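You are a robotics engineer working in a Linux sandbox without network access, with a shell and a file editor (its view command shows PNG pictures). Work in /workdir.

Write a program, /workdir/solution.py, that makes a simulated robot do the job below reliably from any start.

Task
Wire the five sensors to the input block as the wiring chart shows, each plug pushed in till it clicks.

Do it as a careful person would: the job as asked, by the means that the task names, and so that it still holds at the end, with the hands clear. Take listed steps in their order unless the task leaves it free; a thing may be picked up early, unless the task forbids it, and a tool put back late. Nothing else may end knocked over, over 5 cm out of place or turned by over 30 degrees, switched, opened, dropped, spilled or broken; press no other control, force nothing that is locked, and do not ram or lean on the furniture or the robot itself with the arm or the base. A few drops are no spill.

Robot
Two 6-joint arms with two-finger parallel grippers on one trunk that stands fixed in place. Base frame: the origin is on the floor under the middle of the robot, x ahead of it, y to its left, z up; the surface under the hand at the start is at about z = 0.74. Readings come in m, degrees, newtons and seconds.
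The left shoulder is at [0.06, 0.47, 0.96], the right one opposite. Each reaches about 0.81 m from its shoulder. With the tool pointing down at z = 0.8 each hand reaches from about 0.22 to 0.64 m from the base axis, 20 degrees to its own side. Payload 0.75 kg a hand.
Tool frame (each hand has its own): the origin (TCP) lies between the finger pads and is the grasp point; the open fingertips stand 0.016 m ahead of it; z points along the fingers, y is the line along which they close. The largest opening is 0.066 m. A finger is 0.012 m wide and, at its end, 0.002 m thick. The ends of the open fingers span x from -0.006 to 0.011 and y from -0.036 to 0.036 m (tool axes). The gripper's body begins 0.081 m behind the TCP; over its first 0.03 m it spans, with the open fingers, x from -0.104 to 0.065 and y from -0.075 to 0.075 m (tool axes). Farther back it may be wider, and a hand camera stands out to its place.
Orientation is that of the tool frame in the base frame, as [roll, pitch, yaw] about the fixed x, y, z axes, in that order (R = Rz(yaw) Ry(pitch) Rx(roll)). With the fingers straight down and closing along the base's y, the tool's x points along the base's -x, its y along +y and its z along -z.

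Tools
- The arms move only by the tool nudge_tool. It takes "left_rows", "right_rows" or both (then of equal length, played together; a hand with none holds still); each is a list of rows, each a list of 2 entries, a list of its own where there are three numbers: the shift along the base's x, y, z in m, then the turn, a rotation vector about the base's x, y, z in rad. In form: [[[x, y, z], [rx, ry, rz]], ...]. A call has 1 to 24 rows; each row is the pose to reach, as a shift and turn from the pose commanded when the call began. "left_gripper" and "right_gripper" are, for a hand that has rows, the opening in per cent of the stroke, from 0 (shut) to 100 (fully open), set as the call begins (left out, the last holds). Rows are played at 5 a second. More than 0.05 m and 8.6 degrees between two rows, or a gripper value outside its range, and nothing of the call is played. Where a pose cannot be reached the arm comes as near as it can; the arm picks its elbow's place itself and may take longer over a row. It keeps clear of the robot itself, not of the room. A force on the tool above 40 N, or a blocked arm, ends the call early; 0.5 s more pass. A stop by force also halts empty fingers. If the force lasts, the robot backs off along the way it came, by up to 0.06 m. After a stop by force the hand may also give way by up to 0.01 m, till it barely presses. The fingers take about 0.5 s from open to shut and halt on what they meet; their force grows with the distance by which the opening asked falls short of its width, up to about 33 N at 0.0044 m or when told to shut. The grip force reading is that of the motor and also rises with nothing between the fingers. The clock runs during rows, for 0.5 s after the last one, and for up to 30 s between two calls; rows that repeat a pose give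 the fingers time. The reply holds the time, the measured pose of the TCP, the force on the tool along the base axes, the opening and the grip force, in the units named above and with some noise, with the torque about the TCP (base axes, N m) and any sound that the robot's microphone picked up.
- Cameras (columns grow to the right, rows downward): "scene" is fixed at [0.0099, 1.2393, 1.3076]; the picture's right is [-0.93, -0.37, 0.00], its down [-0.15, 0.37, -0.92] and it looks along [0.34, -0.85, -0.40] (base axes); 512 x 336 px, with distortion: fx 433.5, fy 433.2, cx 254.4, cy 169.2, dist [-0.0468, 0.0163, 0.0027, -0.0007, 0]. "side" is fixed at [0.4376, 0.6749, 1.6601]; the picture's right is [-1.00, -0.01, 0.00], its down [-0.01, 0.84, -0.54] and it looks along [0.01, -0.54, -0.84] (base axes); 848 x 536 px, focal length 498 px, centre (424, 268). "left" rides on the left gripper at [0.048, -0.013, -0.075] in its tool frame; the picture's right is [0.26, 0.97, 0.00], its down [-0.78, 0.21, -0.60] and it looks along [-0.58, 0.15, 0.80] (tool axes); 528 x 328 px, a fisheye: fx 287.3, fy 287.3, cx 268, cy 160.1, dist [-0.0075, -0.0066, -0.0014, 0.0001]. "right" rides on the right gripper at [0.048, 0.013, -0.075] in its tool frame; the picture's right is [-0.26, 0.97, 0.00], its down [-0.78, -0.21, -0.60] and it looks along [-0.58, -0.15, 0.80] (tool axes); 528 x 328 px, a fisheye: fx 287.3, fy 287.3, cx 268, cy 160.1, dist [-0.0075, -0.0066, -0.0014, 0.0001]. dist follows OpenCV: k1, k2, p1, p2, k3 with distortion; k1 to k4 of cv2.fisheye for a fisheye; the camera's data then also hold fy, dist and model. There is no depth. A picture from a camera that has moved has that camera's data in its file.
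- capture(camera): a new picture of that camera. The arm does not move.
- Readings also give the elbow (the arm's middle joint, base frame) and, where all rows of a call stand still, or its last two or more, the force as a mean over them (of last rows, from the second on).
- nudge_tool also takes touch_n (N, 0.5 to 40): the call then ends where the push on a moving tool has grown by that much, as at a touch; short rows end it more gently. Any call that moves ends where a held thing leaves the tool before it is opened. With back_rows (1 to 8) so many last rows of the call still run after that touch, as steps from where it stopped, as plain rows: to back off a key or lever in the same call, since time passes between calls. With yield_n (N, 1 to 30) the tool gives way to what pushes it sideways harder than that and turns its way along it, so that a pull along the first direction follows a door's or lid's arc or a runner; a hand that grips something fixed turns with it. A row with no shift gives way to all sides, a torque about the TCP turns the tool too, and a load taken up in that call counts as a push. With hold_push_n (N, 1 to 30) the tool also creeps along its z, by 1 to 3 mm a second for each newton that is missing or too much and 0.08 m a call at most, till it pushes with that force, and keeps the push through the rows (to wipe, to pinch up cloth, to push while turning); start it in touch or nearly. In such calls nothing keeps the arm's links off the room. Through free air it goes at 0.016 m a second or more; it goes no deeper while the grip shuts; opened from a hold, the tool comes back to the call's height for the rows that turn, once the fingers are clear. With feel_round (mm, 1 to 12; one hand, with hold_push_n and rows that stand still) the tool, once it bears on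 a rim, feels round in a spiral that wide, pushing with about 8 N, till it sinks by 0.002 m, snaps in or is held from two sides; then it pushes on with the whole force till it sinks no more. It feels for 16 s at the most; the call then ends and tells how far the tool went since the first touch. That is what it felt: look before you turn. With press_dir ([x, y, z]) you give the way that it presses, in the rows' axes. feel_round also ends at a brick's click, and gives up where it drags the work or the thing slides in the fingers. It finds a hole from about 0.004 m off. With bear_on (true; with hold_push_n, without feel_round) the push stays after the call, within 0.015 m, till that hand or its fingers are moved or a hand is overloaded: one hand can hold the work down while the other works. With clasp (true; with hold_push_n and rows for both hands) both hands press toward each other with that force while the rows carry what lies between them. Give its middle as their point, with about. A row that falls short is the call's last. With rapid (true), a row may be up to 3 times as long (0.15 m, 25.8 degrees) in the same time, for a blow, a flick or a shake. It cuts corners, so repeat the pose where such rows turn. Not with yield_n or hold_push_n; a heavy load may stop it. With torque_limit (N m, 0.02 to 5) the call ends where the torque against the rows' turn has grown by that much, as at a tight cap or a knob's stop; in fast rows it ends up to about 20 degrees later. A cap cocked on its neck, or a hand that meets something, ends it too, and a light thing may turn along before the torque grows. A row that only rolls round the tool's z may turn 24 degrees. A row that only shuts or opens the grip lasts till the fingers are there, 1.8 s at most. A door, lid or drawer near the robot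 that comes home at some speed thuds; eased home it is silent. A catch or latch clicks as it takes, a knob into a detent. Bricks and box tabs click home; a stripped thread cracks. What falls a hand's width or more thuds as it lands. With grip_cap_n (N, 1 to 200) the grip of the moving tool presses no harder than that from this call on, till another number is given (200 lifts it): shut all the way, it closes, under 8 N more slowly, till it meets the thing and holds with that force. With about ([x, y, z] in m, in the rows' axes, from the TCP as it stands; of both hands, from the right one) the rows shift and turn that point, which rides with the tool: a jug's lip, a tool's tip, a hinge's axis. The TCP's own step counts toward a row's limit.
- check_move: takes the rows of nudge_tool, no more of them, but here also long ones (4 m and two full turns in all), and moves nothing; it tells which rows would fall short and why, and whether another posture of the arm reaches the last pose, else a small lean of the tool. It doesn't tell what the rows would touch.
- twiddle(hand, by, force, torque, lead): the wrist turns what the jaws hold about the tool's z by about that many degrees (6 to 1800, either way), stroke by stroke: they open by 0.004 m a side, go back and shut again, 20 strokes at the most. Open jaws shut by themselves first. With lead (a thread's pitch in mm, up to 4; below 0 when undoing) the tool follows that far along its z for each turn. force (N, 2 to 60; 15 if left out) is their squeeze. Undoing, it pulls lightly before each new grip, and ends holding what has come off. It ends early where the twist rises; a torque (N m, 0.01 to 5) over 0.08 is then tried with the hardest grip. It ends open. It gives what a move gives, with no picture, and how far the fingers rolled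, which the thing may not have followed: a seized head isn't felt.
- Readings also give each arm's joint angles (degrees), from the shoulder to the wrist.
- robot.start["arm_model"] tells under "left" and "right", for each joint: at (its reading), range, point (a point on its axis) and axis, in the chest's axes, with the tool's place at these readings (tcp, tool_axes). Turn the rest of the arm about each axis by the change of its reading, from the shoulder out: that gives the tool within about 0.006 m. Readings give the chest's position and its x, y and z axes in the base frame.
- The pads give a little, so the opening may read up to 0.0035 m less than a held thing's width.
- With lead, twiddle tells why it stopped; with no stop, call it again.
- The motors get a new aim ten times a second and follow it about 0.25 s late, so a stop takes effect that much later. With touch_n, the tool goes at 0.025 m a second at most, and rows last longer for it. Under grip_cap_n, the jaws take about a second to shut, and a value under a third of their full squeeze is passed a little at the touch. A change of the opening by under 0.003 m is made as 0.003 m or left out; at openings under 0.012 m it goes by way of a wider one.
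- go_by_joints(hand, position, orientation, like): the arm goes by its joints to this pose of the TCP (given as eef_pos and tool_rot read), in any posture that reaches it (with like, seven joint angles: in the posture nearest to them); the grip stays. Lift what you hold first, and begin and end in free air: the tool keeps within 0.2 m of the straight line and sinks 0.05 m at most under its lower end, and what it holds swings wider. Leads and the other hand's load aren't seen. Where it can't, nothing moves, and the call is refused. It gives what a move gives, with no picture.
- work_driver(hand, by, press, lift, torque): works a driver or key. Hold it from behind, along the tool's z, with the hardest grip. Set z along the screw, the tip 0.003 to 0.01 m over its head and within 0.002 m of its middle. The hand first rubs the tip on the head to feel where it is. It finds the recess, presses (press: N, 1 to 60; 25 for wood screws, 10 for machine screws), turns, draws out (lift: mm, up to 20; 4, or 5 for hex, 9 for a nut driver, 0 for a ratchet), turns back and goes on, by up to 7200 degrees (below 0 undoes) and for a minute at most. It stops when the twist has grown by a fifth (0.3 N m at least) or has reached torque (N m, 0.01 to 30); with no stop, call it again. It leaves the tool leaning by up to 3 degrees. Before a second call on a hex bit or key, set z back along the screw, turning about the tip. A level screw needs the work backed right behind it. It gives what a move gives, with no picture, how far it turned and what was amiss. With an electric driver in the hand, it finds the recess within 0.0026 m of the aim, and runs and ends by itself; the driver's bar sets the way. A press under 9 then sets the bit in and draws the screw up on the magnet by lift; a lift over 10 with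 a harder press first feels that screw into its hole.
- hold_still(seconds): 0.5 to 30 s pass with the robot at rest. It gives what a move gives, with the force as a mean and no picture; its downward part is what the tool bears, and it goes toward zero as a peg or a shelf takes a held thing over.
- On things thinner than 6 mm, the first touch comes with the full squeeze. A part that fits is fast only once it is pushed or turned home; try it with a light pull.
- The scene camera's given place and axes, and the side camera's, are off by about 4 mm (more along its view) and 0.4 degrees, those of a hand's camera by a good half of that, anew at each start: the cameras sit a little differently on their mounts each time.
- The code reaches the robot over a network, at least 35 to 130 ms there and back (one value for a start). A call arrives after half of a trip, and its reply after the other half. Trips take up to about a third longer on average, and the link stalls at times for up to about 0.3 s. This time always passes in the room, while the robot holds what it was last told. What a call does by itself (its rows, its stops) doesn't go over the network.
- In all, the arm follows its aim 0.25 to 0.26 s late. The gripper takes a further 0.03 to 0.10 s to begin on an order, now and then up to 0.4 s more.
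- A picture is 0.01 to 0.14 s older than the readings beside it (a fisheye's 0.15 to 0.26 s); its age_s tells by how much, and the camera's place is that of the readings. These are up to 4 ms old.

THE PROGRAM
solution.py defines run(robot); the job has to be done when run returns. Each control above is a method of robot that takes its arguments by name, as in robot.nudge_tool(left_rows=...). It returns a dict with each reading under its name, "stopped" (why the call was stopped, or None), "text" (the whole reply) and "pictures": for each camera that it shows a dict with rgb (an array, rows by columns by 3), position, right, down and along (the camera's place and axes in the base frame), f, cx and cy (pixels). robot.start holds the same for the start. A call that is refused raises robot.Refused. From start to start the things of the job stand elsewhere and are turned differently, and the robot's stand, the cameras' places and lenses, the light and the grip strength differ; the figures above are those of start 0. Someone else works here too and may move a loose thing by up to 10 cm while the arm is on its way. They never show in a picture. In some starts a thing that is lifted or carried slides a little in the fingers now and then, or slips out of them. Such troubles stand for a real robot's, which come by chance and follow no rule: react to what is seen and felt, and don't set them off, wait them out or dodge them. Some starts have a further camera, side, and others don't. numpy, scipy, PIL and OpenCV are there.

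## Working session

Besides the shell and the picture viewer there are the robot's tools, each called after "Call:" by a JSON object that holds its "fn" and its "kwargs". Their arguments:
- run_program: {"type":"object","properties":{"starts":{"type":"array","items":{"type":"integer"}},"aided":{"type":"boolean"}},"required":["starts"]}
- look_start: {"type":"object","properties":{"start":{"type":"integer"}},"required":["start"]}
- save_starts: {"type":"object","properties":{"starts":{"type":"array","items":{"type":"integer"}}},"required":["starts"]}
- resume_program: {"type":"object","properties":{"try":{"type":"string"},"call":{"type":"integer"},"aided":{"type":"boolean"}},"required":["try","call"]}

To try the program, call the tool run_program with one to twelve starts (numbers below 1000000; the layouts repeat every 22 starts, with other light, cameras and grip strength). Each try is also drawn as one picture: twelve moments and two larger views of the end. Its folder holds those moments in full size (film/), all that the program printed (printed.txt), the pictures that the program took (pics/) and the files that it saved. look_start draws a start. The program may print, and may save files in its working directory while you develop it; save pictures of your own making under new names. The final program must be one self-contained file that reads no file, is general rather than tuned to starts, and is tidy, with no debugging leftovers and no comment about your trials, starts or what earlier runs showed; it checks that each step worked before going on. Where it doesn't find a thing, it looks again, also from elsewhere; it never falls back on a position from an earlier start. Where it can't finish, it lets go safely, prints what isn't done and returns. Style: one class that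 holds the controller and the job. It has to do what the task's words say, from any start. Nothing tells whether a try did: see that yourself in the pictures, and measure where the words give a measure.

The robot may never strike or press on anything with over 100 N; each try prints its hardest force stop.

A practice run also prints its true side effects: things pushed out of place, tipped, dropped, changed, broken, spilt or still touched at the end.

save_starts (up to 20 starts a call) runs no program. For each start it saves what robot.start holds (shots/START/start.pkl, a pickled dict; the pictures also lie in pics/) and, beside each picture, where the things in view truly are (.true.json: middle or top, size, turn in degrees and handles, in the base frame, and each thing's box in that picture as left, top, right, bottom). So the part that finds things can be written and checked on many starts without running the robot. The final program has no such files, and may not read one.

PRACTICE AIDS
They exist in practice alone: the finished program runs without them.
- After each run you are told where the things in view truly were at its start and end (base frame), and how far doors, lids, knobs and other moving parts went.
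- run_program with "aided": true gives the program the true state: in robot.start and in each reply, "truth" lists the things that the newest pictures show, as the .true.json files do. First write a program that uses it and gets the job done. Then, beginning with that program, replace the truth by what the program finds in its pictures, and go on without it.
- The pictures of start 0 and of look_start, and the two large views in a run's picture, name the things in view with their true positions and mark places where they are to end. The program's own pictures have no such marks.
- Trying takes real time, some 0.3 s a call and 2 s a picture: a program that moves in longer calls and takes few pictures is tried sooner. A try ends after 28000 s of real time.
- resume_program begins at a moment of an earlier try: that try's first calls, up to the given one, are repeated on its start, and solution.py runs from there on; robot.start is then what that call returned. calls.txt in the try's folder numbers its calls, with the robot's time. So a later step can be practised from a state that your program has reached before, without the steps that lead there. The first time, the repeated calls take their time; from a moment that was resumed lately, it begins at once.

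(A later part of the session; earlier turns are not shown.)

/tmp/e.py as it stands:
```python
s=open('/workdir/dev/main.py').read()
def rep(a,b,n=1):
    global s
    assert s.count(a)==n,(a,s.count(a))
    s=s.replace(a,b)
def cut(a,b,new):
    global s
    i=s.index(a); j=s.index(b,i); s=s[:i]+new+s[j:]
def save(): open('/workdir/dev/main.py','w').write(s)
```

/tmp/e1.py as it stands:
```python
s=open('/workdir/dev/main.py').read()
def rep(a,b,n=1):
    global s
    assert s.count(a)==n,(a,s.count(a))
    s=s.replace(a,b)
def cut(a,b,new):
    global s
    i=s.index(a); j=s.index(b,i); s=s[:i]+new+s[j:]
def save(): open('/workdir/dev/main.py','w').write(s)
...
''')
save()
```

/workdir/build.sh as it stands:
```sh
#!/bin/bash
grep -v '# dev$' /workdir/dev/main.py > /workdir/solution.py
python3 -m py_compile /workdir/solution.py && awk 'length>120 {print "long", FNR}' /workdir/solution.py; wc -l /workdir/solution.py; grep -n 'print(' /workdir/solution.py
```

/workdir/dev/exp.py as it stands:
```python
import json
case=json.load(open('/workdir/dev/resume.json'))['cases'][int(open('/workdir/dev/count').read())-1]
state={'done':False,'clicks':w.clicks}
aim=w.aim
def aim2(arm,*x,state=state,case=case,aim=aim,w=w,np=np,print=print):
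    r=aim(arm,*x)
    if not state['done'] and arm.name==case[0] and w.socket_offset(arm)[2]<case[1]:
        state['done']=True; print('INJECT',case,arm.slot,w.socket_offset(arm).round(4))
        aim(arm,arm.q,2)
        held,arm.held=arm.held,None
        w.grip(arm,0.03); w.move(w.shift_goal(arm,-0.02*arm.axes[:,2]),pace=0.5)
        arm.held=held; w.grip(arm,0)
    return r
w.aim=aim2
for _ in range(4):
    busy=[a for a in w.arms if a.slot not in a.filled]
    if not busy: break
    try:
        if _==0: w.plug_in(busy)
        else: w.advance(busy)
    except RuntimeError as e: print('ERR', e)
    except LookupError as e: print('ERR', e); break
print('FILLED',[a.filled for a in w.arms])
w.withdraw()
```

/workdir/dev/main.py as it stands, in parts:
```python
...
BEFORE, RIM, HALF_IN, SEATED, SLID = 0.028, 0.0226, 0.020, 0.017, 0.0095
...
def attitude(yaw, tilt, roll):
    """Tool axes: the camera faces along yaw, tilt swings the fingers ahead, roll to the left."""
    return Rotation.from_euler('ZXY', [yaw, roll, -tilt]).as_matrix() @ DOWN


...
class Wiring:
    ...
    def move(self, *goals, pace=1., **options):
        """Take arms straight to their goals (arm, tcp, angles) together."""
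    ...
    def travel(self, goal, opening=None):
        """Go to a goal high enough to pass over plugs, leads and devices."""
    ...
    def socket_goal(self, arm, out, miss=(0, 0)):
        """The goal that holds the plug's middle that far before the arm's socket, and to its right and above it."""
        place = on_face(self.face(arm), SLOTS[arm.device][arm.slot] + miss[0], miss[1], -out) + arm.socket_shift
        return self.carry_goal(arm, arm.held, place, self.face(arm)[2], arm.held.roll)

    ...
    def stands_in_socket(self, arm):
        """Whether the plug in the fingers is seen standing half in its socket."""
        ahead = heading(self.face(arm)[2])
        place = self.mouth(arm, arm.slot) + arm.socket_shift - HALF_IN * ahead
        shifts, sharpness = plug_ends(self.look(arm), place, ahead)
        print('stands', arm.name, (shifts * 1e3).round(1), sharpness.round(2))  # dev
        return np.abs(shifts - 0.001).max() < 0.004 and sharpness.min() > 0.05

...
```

```bash
cd /workdir && grep -E "INJECT|stands|ERR" runs/071_start747/printed.txt | head -5; ls runs/071_start747/pics | grep png | head -8; cat /tmp/e.py - > /tmp/e1.py <<'EOF'
rep('''        if self.travel(self.socket_goal(arm, HALF_IN)) and self.stands_in_socket(arm):
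''','''        _, tcp, angles = goal = self.socket_goal(arm, HALF_IN)
        if (self.travel((arm, tcp - 0.03 * attitude(*angles)[:, 2], angles)) and self.move(goal, pace=0.3)
                and self.stands_in_socket(arm)):
''')
save()
EOF
python3 /tmp/e1.py
echo '{"old":"main_v17","run":"064_start747","calls":[99,99],"cases":[["right",0.0205],["right",0.0205]],"method":"plug_in","mute":["   move","push","firm","ring","survey","  close","pick","stray"]}' > dev/resume.json; echo 0 > dev/count; sed -i 's/for _ in range(8):/for _ in range(4):/' dev/exp.py; cp dev/resume.py solution.py
```

```text
[127] INJECT ['right', 0.0205] 0 [-0.0001  0.001   0.019 ]
[131] ERR a plug slipped out of the right hand
[136] stands right [  0.  -65.5] [0.04 0.  ]
[151] stands right [-0.1  4.9] [0.01 0.06]
[166] stands right [-3.4  3.4] [0.   0.07]
130_left.png
131_left.png
132_right.png
133_right.png
164_right.png
170_right.png
172_right.png
174_right.png
```

Call:
{"fn": "resume_program", "kwargs": {"try": "064_start747", "call": 99}}

```text
start 747: the program ran to its end; ended at 249 s after 53 calls; force stops 0; side effects: none; picture: runs/074_start747/film.png
truly, at the start (base frame, m): sensor lead middle [0.419, 0.118, 0.743]; sensor plug middle [0.401, 0.452, 0.747], turned 3.0 degrees; sensor plug middle [0.436, -0.216, 0.747], turned -176.0 degrees; sensor lead middle [0.536, 0.233, 0.743]; sensor plug middle [0.488, 0.561, 0.746], turned -179.0 degrees; sensor plug middle [0.601, -0.095, 0.746], turned 8.0 degrees; sensor lead middle [0.486, 0.155, 0.743]; sensor plug middle [0.48, 0.49, 0.747], turned 0.0 degrees; sensor plug middle [0.49, -0.18, 0.747], turned -179.0 degrees; sensor lead middle [0.526, 0.193, 0.744]; sensor plug middle [0.521, 0.527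, 0.746], turned -176.0 degrees; sensor plug middle [0.521, -0.141, 0.746], turned -1.0 degrees; sensor lead middle [0.562, 0.098, 0.744]; sensor plug middle [0.582, 0.432, 0.746], turned 180.0 degrees; sensor plug middle [0.543, -0.236, 0.746], turned -3.0 degrees
truly, at the end (base frame, m): sensor lead middle [0.419, 0.118, 0.743]; sensor plug middle [0.404, 0.453, 0.746], turned -177.0 degrees; sensor plug middle [0.438, -0.216, 0.746], turned 3.0 degrees; sensor lead middle [0.508, 0.192, 0.759]; sensor plug middle [0.599, 0.395, 0.789], turned 84.0 degrees; sensor plug middle [0.595, 0.049, 0.79], turned -86.0 degrees; sensor lead middle [0.46, 0.155, 0.743]; sensor plug middle [0.478, 0.488, 0.746], turned -2.0 degrees; sensor plug middle [0.483, -0.173, 0.746], turned -157.0 degrees; sensor lead middle [0.474, 0.189, 0.746]; sensor plug middle [0.516, 0.517, 0.746], turned -3.0 degrees; sensor plug middle [0.498, -0.133, 0.746], turned -154.0 degrees; sensor lead middle [0.491, 0.096, 0.747]; sensor plug middle [0.581, 0.403, 0.746], turned 159.0 degrees; sensor plug middle [0.548, -0.214, 0.746], turned 20.0 degrees
[119] try left [0. 0.] [ 0.2 -0.7 27.8] click 0.0159 20
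[127] INJECT ['right', 0.0205] 0 [-0.      0.0007  0.0188]
[131] ERR a plug slipped out of the right hand
[136] stands right [-2.2 -0.4] [0.05 0.09]
[150] ERR a plug for the block was not found
[150] FILLED [[np.int64(2)], []]
```

Call:
{"fn": "resume_program", "kwargs": {"try": "064_start747", "call": 99}}

```text
start 747: the program ran to its end; ended at 246 s after 53 calls; force stops 0; side effects: none; picture: runs/075_start747/film.png
truly, at the start (base frame, m): sensor lead middle [0.419, 0.118, 0.743]; sensor plug middle [0.401, 0.452, 0.747], turned 3.0 degrees; sensor plug middle [0.436, -0.216, 0.747], turned -176.0 degrees; sensor lead middle [0.536, 0.233, 0.743]; sensor plug middle [0.488, 0.561, 0.746], turned -179.0 degrees; sensor plug middle [0.601, -0.095, 0.746], turned 8.0 degrees; sensor lead middle [0.486, 0.155, 0.743]; sensor plug middle [0.48, 0.49, 0.747], turned 0.0 degrees; sensor plug middle [0.49, -0.18, 0.747], turned -179.0 degrees; sensor lead middle [0.526, 0.193, 0.744]; sensor plug middle [0.521, 0.527, 0.746], turned -176.0 degrees; sensor plug middle [0.521, -0.141, 0.746], turned -1.0 degrees; sensor lead middle [0.562, 0.098, 0.744]; sensor plug middle [0.582, 0.432, 0.746], turned 180.0 degrees; sensor plug middle [0.543, -0.236, 0.746], turned -3.0 degrees
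truly, at the end (base frame, m): sensor lead middle [0.419, 0.118, 0.743]; sensor plug middle [0.404, 0.453, 0.746], turned -177.0 degrees; sensor plug middle [0.438, -0.216, 0.746], turned 3.0 degrees; sensor lead middle [0.506, 0.196, 0.759]; sensor plug middle [0.599, 0.395, 0.789], turned 83.0 degrees; sensor plug middle [0.595, 0.05, 0.79], turned -89.0 degrees; sensor lead middle [0.46, 0.155, 0.743]; sensor plug middle [0.478, 0.488, 0.746], turned -2.0 degrees; sensor plug middle [0.483, -0.173, 0.746], turned -157.0 degrees; sensor lead middle [0.473, 0.189, 0.746]; sensor plug middle [0.516, 0.517, 0.746], turned -3.0 degrees; sensor plug middle [0.498, -0.133, 0.746], turned -154.0 degrees; sensor lead middle [0.491, 0.096, 0.747]; sensor plug middle [0.581, 0.403, 0.746], turned 159.0 degrees; sensor plug middle [0.548, -0.214, 0.746], turned 20.0 degrees
[119] try left [0. 0.] [ 0.1  0.1 28.6] click 0.0161 20
[127] INJECT ['right', 0.0205] 0 [-0.0001  0.001   0.0187]
[131] ERR a plug slipped out of the right hand
[136] stands right [-2.7 -0.5] [0.04 0.08]
[150] ERR a plug for the block was not found
[150] FILLED [[np.int64(2)], []]
```

```bash
cd /workdir && grep -H -B1 "\] stands" runs/*/log.txt 2>/dev/null | grep -v '^--' | sed 's/runs.//; s/.log.txt//' | paste - - | awk '{print}' | sed -E 's/ +/ /g' | cut -c1-170 | tail -50; grep -H "\] stands" runs/05[0-9]*/printed.txt runs/06[0-9]*/printed.txt runs/07*/printed.txt | cut -c1-120 | tail -50
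```

```text
038_start333-[102] NO CLICK right stuck	038_start333:[103] stands right [1.6 0.5] [0.01 0.18]
044_start329-[368] NO CLICK right rim	044_start329:[369] stands right [ 2.6 -5.9] [0.01 0.07]
044_start339-[238] NO CLICK left stuck	044_start339:[239] stands left [-0.7 -0.9] [0.22 0.21]
045_start351-[128] NO CLICK right rim	045_start351:[129] stands right [-6. -2.8] [0.03 0.04]
045_start351-[147] NO CLICK right stuck	045_start351:[148] stands right [ 5.8 -5.8] [0.02 0.02]
045_start351-[189] NO CLICK right rim	045_start351:[190] stands right [ 3.2 -1.2] [0.04 0.07]
045_start351-[201] NO CLICK right rim	045_start351:[202] stands right [ 4.1 -1.2] [0.01 0.06]
045_start351-[213] NO CLICK right rim	045_start351:[214] stands right [-5.2 -1.4] [0.03 0.05]
045_start351-[273] NO CLICK right rim	045_start351:[274] stands right [-5.9 -1.6] [0.03 0.05]
045_start358-[322] NO CLICK left rim	045_start358:[323] stands left [-5.7 5.6] [0.21 0.02]
046_start351-[334] NO CLICK right stuck	046_start351:[335] stands right [-4.1 -3.7] [0.22 0.15]
046_start373-[452] NO CLICK right rim	046_start373:[453] stands right [3. 6.] [0.03 0.02]
046_start395-[187] NO CLICK right rim	046_start395:[188] stands right [-4.2 1.3] [0.07 0.02]
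046_start395-[199] NO CLICK right rim	046_start395:[200] stands right [1.2 4.9] [0.13 0.04]
046_start395-[211] NO CLICK right rim	046_start395:[212] stands right [-5.9 5.8] [0.1 0.02]
046_start395-[223] NO CLICK right rim	046_start395:[224] stands right [-2.9 -2.7] [0.07 0.02]
046_start395-[235] NO CLICK right rim	046_start395:[236] stands right [-4.6 4.9] [0.01 0.02]
046_start395-[281] NO CLICK right rim	046_start395:[282] stands right [0.8 3.8] [0.11 0.03]
046_start395-[293] NO CLICK right rim	046_start395:[294] stands right [-4.1 4. ] [0.09 0.04]
046_start395-[305] NO CLICK right rim	046_start395:[306] stands right [0.2 2.7] [0.05 0.06]
046_start395-[317] NO CLICK right rim	046_start395:[318] stands right [2. 4.6] [0.14 0.02]
046_start395-[329] NO CLICK right rim	046_start395:[330] stands right [-6. 2.4] [0.07 0.03]
046_start395-[377] NO CLICK right rim	046_start395:[378] stands right [-4.4 5.2] [0.14 0.05]
046_start395-[423] NO CLICK right rim	046_start395:[424] stands right [-4.5 5.8] [0.13 0.04]
046_start395-[435] NO CLICK right rim	046_start395:[436] stands right [-4.3 2.5] [0.16 0.01]
046_start395-[447] NO CLICK right rim	046_start395:[448] stands right [-0.1 4.7] [0.11 0.02]
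046_start395-[464] NO CLICK right rim	046_start395:[465] stands right [-0.1 5.1] [0.04 0.05]
046_start395-[481] NO CLICK right rim	046_start395:[482] stands right [-5.5 -5.6] [0.23 0.12]
046_start395-[527] NO CLICK right rim	046_start395:[528] stands right [3.8 4.7] [0.1 0.04]
046_start395-[539] NO CLICK right rim	046_start395:[540] stands right [-0.7 5.3] [0.03 0.05]
046_start395-[560] NO CLICK right stuck	046_start395:[561] stands right [-6. -4.6] [0.08 0.14]
046_start395-[607] NO CLICK right rim	046_start395:[608] stands right [-5.8 5.9] [0.18 0.03]
046_start395-[619] NO CLICK right rim	046_start395:[620] stands right [-4.8 5.9] [0.15 0.04]
046_start395-[636] NO CLICK right rim	046_start395:[637] stands right [-4.4 0.4] [0.03 0.03]
046_start395-[661] NO CLICK right stuck	046_start395:[662] stands right [-5.8 -4.3] [0.17 0.15]
046_start395-[716] NO CLICK right stuck	046_start395:[717] stands right [ 1.6 -5.8] [0.03 0.13]
046_start395-[832] NO CLICK right rim	046_start395:[833] stands right [-3.9 -3.2] [0.03 0.02]
046_start417-[199] NO CLICK right rim	046_start417:[200] stands right [-0.8 3.2] [0.06 0.08]
046_start417-[211] NO CLICK right rim	046_start417:[212] stands right [4.6 4.7] [0.1 0.04]
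046_start417-[223] NO CLICK right rim	046_start417:[224] stands right [-4.9 1.6] [0.11 0.04]
048_start351-[419] NO CLICK right stuck	048_start351:[420] stands right [-1.6 -1.3] [0.21 0.16]
048_start461-[302] NO CLICK left stuck	048_start461:[303] stands left [4.7 3.7] [0.22 0.2 ]
049_start351-[349] NO CLICK right stuck	049_start351:[350] stands right [-0.4 4.9] [0.04 0. ]
049_start406-[309] NO CLICK left rim	049_start406:[310] stands left [ 0.5 -5.3] [0.21 0.16]
049_start406-[321] NO CLICK left rim	049_start406:[322] stands left [ 1.8 -2.8] [0.2 0.16]
049_start406-[333] NO CLICK left rim	049_start406:[334] stands left [ 0. -5.8] [0.19 0.17]
049_start406-[345] NO CLICK left rim	049_start406:[346] stands left [ 1.3 -3.7] [0.2 0.16]
049_start406-[357] NO CLICK left rim	049_start406:[358] stands left [ 0.8 -4.3] [0.19 0.16]
049_start406-[405] NO CLICK left stuck	049_start406:[406] stands left [5.6 5.4] [0.01 0.01]
064_start725-[351] NO CLICK left stuck	064_start725:[352] stands left [3.9 3. ] [0.25 0.25]
runs/055_start406/printed.txt:[318] stands left [-3.3  5.9] [0.01 0.07]
runs/056_start406/printed.txt:[410] stands left [5.9 4.6] [0.05 0.25]
runs/065_start725/printed.txt:[546] stands right [-1.1 -1.7] [0.2  0.16]
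runs/066_start747/printed.txt:[124] stands left [-0.6 -0.9] [0.22 0.17]
runs/071_start747/printed.txt:[136] stands right [  0.  -65.5] [0.04 0.  ]
runs/071_start747/printed.txt:[151] stands right [-0.1  4.9] [0.01 0.06]
runs/071_start747/printed.txt:[166] stands right [-3.4  3.4] [0.   0.07]
runs/071_start747/printed.txt:[181] stands right [4.7 2.9] [0.01 0.07]
runs/071_start747/printed.txt:[196] stands right [5.3 2.1] [0.01 0.05]
runs/071_start747/printed.txt:[211] stands right [5.2 2.7] [0.   0.07]
runs/071_start747/printed.txt:[226] stands right [3.1 4.2] [0.   0.07]
runs/072_start406/printed.txt:[384] stands right [ 4.4 -4.2] [0.   0.15]
runs/073_start406/printed.txt:[448] stands right [ 2.6 -4. ] [0.   0.14]
runs/074_start747/printed.txt:[136] stands right [-2.2 -0.4] [0.05 0.09]
runs/075_start747/printed.txt:[136] stands right [-2.7 -0.5] [0.04 0.08]
```

```bash
cd /workdir && cat /tmp/e.py - > /tmp/e1.py <<'EOF'
rep('''    def stands_in_socket(self, arm):
        """Whether the plug in the fingers is seen standing half in its socket."""''','''    def stands_in_socket(self, arm, slack=0.004, least_sharpness=0.05):
        """Whether a plug is seen between the fingers, standing half in its socket."""''')
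rep('''.max() < 0.004 and sharpness.min() > 0.05''','''.max() < slack and sharpness.min() > least_sharpness''')
rep('''                and self.stands_in_socket(arm)):
            self.take_run_up''','''                and self.stands_in_socket(arm, 0.006, 0.025)):
            self.take_run_up''')
save()
EOF
python3 /tmp/e1.py
echo '{"old":"main_v17","run":"064_start747","calls":[99,99,169],"cases":[["right",0.0205],["right",0.0205],["right",0.0205]],"method":"plug_in","mute":["   move","push","firm","ring","survey","  close","pick","stray"]}' > dev/resume.json; echo 0 > dev/count; cp dev/resume.py solution.py
```

```text
(no output)
```

Call:
{"fn": "resume_program", "kwargs": {"try": "064_start747", "call": 99}}

```text
start 747: the program ran to its end; ended at 246 s after 55 calls; force stops 0; side effects: none; picture: runs/076_start747/film.png
truly, at the start (base frame, m): sensor lead middle [0.419, 0.118, 0.743]; sensor plug middle [0.401, 0.452, 0.747], turned 3.0 degrees; sensor plug middle [0.436, -0.216, 0.747], turned -176.0 degrees; sensor lead middle [0.536, 0.233, 0.743]; sensor plug middle [0.488, 0.561, 0.746], turned -179.0 degrees; sensor plug middle [0.601, -0.095, 0.746], turned 8.0 degrees; sensor lead middle [0.486, 0.155, 0.743]; sensor plug middle [0.48, 0.49, 0.747], turned 0.0 degrees; sensor plug middle [0.49, -0.18, 0.747], turned -179.0 degrees; sensor lead middle [0.526, 0.193, 0.744]; sensor plug middle [0.521, 0.527, 0.746], turned -176.0 degrees; sensor plug middle [0.521, -0.141, 0.746], turned -1.0 degrees; sensor lead middle [0.562, 0.098, 0.744]; sensor plug middle [0.582, 0.432, 0.746], turned 180.0 degrees; sensor plug middle [0.543, -0.236, 0.746], turned -3.0 degrees
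truly, at the end (base frame, m): sensor lead middle [0.419, 0.118, 0.743]; sensor plug middle [0.404, 0.453, 0.746], turned -177.0 degrees; sensor plug middle [0.438, -0.216, 0.746], turned 3.0 degrees; sensor lead middle [0.507, 0.196, 0.759]; sensor plug middle [0.599, 0.395, 0.789], turned 83.0 degrees; sensor plug middle [0.599, 0.049, 0.79], turned -90.0 degrees; sensor lead middle [0.46, 0.155, 0.743]; sensor plug middle [0.478, 0.488, 0.746], turned -2.0 degrees; sensor plug middle [0.483, -0.173, 0.746], turned -157.0 degrees; sensor lead middle [0.473, 0.189, 0.746]; sensor plug middle [0.516, 0.517, 0.746], turned -3.0 degrees; sensor plug middle [0.498, -0.133, 0.746], turned -154.0 degrees; sensor lead middle [0.491, 0.096, 0.747]; sensor plug middle [0.58, 0.403, 0.746], turned 159.0 degrees; sensor plug middle [0.548, -0.214, 0.746], turned 20.0 degrees
[119] try left [0. 0.] [ 0.8 -0.3 26.9] click 0.0162 20
[127] INJECT ['right', 0.0205] 0 [0.0001 0.0007 0.0193]
[131] ERR a plug slipped out of the right hand
[136] stands right [-3.4 -2.5] [0.1 0.1]
[149] retry right [0.8 0.8] [ 1.4  0.6 20. ] click 0.0145 17
[151] FILLED [[np.int64(2)], [np.int64(0)]]
```

Call:
{"fn": "resume_program", "kwargs": {"try": "064_start747", "call": 99}}

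```text
start 747: the program ran to its end; ended at 248 s after 54 calls; force stops 0; side effects: none; picture: runs/077_start747/film.png
truly, at the start (base frame, m): sensor lead middle [0.419, 0.118, 0.743]; sensor plug middle [0.401, 0.452, 0.747], turned 3.0 degrees; sensor plug middle [0.436, -0.216, 0.747], turned -176.0 degrees; sensor lead middle [0.536, 0.233, 0.743]; sensor plug middle [0.488, 0.561, 0.746], turned -179.0 degrees; sensor plug middle [0.601, -0.095, 0.746], turned 8.0 degrees; sensor lead middle [0.486, 0.155, 0.743]; sensor plug middle [0.48, 0.49, 0.747], turned 0.0 degrees; sensor plug middle [0.49, -0.18, 0.747], turned -179.0 degrees; sensor lead middle [0.526, 0.193, 0.744]; sensor plug middle [0.521, 0.527, 0.746], turned -176.0 degrees; sensor plug middle [0.521, -0.141, 0.746], turned -1.0 degrees; sensor lead middle [0.562, 0.098, 0.744]; sensor plug middle [0.582, 0.432, 0.746], turned 180.0 degrees; sensor plug middle [0.543, -0.236, 0.746], turned -3.0 degrees
truly, at the end (base frame, m): sensor lead middle [0.419, 0.118, 0.743]; sensor plug middle [0.404, 0.453, 0.746], turned -177.0 degrees; sensor plug middle [0.438, -0.216, 0.746], turned 3.0 degrees; sensor lead middle [0.508, 0.194, 0.759]; sensor plug middle [0.599, 0.395, 0.789], turned 84.0 degrees; sensor plug middle [0.599, 0.049, 0.79], turned -91.0 degrees; sensor lead middle [0.46, 0.155, 0.743]; sensor plug middle [0.478, 0.488, 0.746], turned -2.0 degrees; sensor plug middle [0.483, -0.173, 0.746], turned -157.0 degrees; sensor lead middle [0.474, 0.19, 0.746]; sensor plug middle [0.516, 0.517, 0.746], turned -3.0 degrees; sensor plug middle [0.498, -0.133, 0.746], turned -154.0 degrees; sensor lead middle [0.491, 0.096, 0.747]; sensor plug middle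 [0.581, 0.403, 0.746], turned 159.0 degrees; sensor plug middle [0.548, -0.214, 0.746], turned 20.0 degrees
[118] try left [0. 0.] [-0.2 -0.5 28. ] click 0.016 17
[127] INJECT ['right', 0.0205] 0 [0.0007 0.0008 0.0178]
[131] ERR a plug slipped out of the right hand
[136] stands right [-1.2 -0.5] [0.13 0.08]
[148] retry right [0.8 0.8] [ 0.8  1.3 20.6] click 0.0169 14
[150] FILLED [[np.int64(2)], [np.int64(0)]]
```

Call:
{"fn": "resume_program", "kwargs": {"try": "064_start747", "call": 169}}

```text
start 747: the program ran to its end; ended at 367 s after 62 calls; force stops 0; side effects: none; picture: runs/078_start747/film.png
truly, at the start (base frame, m): sensor lead middle [0.419, 0.118, 0.743]; sensor plug middle [0.401, 0.452, 0.747], turned 3.0 degrees; sensor plug middle [0.436, -0.216, 0.747], turned -176.0 degrees; sensor lead middle [0.536, 0.233, 0.743]; sensor plug middle [0.488, 0.561, 0.746], turned -179.0 degrees; sensor plug middle [0.601, -0.095, 0.746], turned 8.0 degrees; sensor lead middle [0.486, 0.155, 0.743]; sensor plug middle [0.48, 0.49, 0.747], turned 0.0 degrees; sensor plug middle [0.49, -0.18, 0.747], turned -179.0 degrees; sensor lead middle [0.526, 0.193, 0.744]; sensor plug middle [0.521, 0.527, 0.746], turned -176.0 degrees; sensor plug middle [0.521, -0.141, 0.746], turned -1.0 degrees; sensor lead middle [0.562, 0.098, 0.744]; sensor plug middle [0.582, 0.432, 0.746], turned 180.0 degrees; sensor plug middle [0.543, -0.236, 0.746], turned -3.0 degrees
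truly, at the end (base frame, m): sensor lead middle [0.482, 0.252, 0.759]; sensor plug middle [0.599, 0.499, 0.789], turned 85.0 degrees; sensor plug middle [0.599, 0.008, 0.789], turned -104.0 degrees; sensor lead middle [0.508, 0.197, 0.757]; sensor plug middle [0.599, 0.395, 0.789], turned 85.0 degrees; sensor plug middle [0.599, 0.049, 0.79], turned -92.0 degrees; sensor lead middle [0.46, 0.155, 0.743]; sensor plug middle [0.478, 0.488, 0.746], turned -2.0 degrees; sensor plug middle [0.483, -0.173, 0.746], turned -157.0 degrees; sensor lead middle [0.473, 0.19, 0.745]; sensor plug middle [0.516, 0.519, 0.746], turned -3.0 degrees; sensor plug middle [0.498, -0.133, 0.746], turned -154.0 degrees; sensor lead middle [0.491, 0.096, 0.747]; sensor plug middle [0.581, 0.403, 0.746], turned 157.0 degrees; sensor plug middle [0.548, -0.214, 0.746], turned 20.0 degrees
[180] RESTEER left
[191] try left [ 0.2 -0.2] [ 0.2 -1.4 28.8] click 0.0155 14
[199] INJECT ['right', 0.0205] 1 [-0.0003  0.0013  0.019 ]
[203] ERR a plug slipped out of the right hand
[208] stands right [-2.7 -2.1] [0.13 0.15]
[213] RESTEER right
[227] retry right [0.8 0.8] [-0.6 -0.7 20.7] click 0.0158 20
[229] FILLED [[np.int64(2), np.int64(0)], [np.int64(0), np.int64(1)]]
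```

```bash
cd /workdir && cp dev/main.py dev/main_v18.py && ./build.sh && cp solution.py dev/final_v3.py && diff dev/final_v2.py dev/final_v3.py
```

```text
1464 /workdir/solution.py
1044:            print(f'The {arm.name} hand missed a plug.')
1203:        print(f'The {arm.name} hand lays its plug down to take it anew.')
1386:                print(f'A plug has come out of the {arm.device}.')
1420:                print(f'Trying again: {error}.')
1422:                print(f'Putting a lead off: {error}.')
1456:            print(f'Stopped: {error}.')
1460:                print(f'Not wired: {name}.')
538c538
<     return Record(place=TIP - [0, 0, 0.006] + 0.004 * axis, tilt=tilt, axis=axis)
---
>     return Record(place=TIP - [0, 0, 0.006] + 0.004 * axis, tilt=tilt, axis=axis, ends=np.zeros(2))
960c960,963
<         """The cheapest way to take a plug, if possible with the hand tilted as its socket needs."""
---
>         """The cheapest way to take a plug, if possible with the hand tilted as its socket needs.
> 
>         Where a device leaves too little room, the hand aims a little nearer, so that a finger wedges the plug off it.
>         """
963,965c966,969
<         for way in sorted((straddling(plug), raking(plug)), key=lambda way: way.cost):
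<             hindrance = way.cost + 2 * sum(apart(plug, missed) < 0.005 for missed in self.missed)
<             point = plug.place + way.along * heading(plug.yaw) + way.shift * heading(plug.yaw + np.pi / 2)
---
>         ways = sorted((straddling(plug), raking(plug)), key=lambda way: way.cost)
>         for nearer, way in product((0, 0.0015, 0.003, 0.0045), ways):
>             hindrance = way.cost + 200 * nearer + 2 * sum(apart(plug, missed) < 0.005 for missed in self.missed)
>             point = plug.place + attitude(plug.yaw, 0, 0) @ [-way.along, way.shift, 0] - [nearer, 0, 0]
1067c1071
<                    if near is plug and self.plan_grasp(other, far).price == np.inf]
---
>                    if near is plug and self.plan_grasp(other, far).hindrance > 4]
1088a1093,1095
>             if np.linalg.norm(arm.stray - self.mouth(arm, arm.slot)) < 0.05 and self.reach_standing_plug(arm):
>                 self.seat(arm)
>                 return
1303,1304c1310,1311
<     def stands_in_socket(self, arm):
<         """Whether the plug in the fingers is seen standing half in its socket."""
---
>     def stands_in_socket(self, arm, slack=0.004, least_sharpness=0.05):
>         """Whether a plug is seen between the fingers, standing half in its socket."""
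1308c1315,1328
<         return np.abs(shifts - 0.001).max() < 0.004 and sharpness.min() > 0.05
---
>         return np.abs(shifts - 0.001).max() < slack and sharpness.min() > least_sharpness
> 
>     def reach_standing_plug(self, arm):
>         """Bring the open fingers about a lost plug that still stands in the arm's socket. False if none does."""
>         self.grip(arm, 0.03)
>         arm.held = usual_hold(min(arm.prices, key=arm.prices.get) - DEG)
>         arm.held.roll = self.socket_roll(arm, arm.held)
>         _, tcp, angles = goal = self.socket_goal(arm, HALF_IN)
>         if (self.travel((arm, tcp - 0.03 * attitude(*angles)[:, 2], angles)) and self.move(goal, pace=0.3)
>                 and self.stands_in_socket(arm, 0.006, 0.025)):
>             self.take_run_up(arm, HALF_IN)
>         else:
>             self.let_go(arm)
>         return bool(arm.held)
1312c1332
<         half_in = False
---
>         half_in = arm.gap > GRIP_GAPS[1]
1316c1336
<                 return True
---
>                 return
1321c1341
<                 hold.roll, hold.ends = self.socket_roll(arm, hold), arm.held.ends
---
>                 hold.roll = self.socket_roll(arm, hold)
1327,1328c1347,1360
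<                     return False
<         return False
---
>                     return
> 
>     def seat(self, arm):
>         """Push the plug home and let go of it, or else lay it down. A click counts even if the plug then slips."""
>         clicks = self.clicks
>         try:
>             self.push_home(arm)
>         finally:
>             if self.clicks > clicks:
>                 arm.filled.append(arm.slot)
>                 self.let_go(arm)
>         if arm.held:
>             self.lay_down(arm)
>         return arm.slot in arm.filled
1344,1347c1376,1377
<             if not self.push_home(arm):
<                 return self.lay_down(arm)
<             arm.filled.append(arm.slot)
<             self.let_go(arm)
---
>             if not self.seat(arm):
>                 break
```

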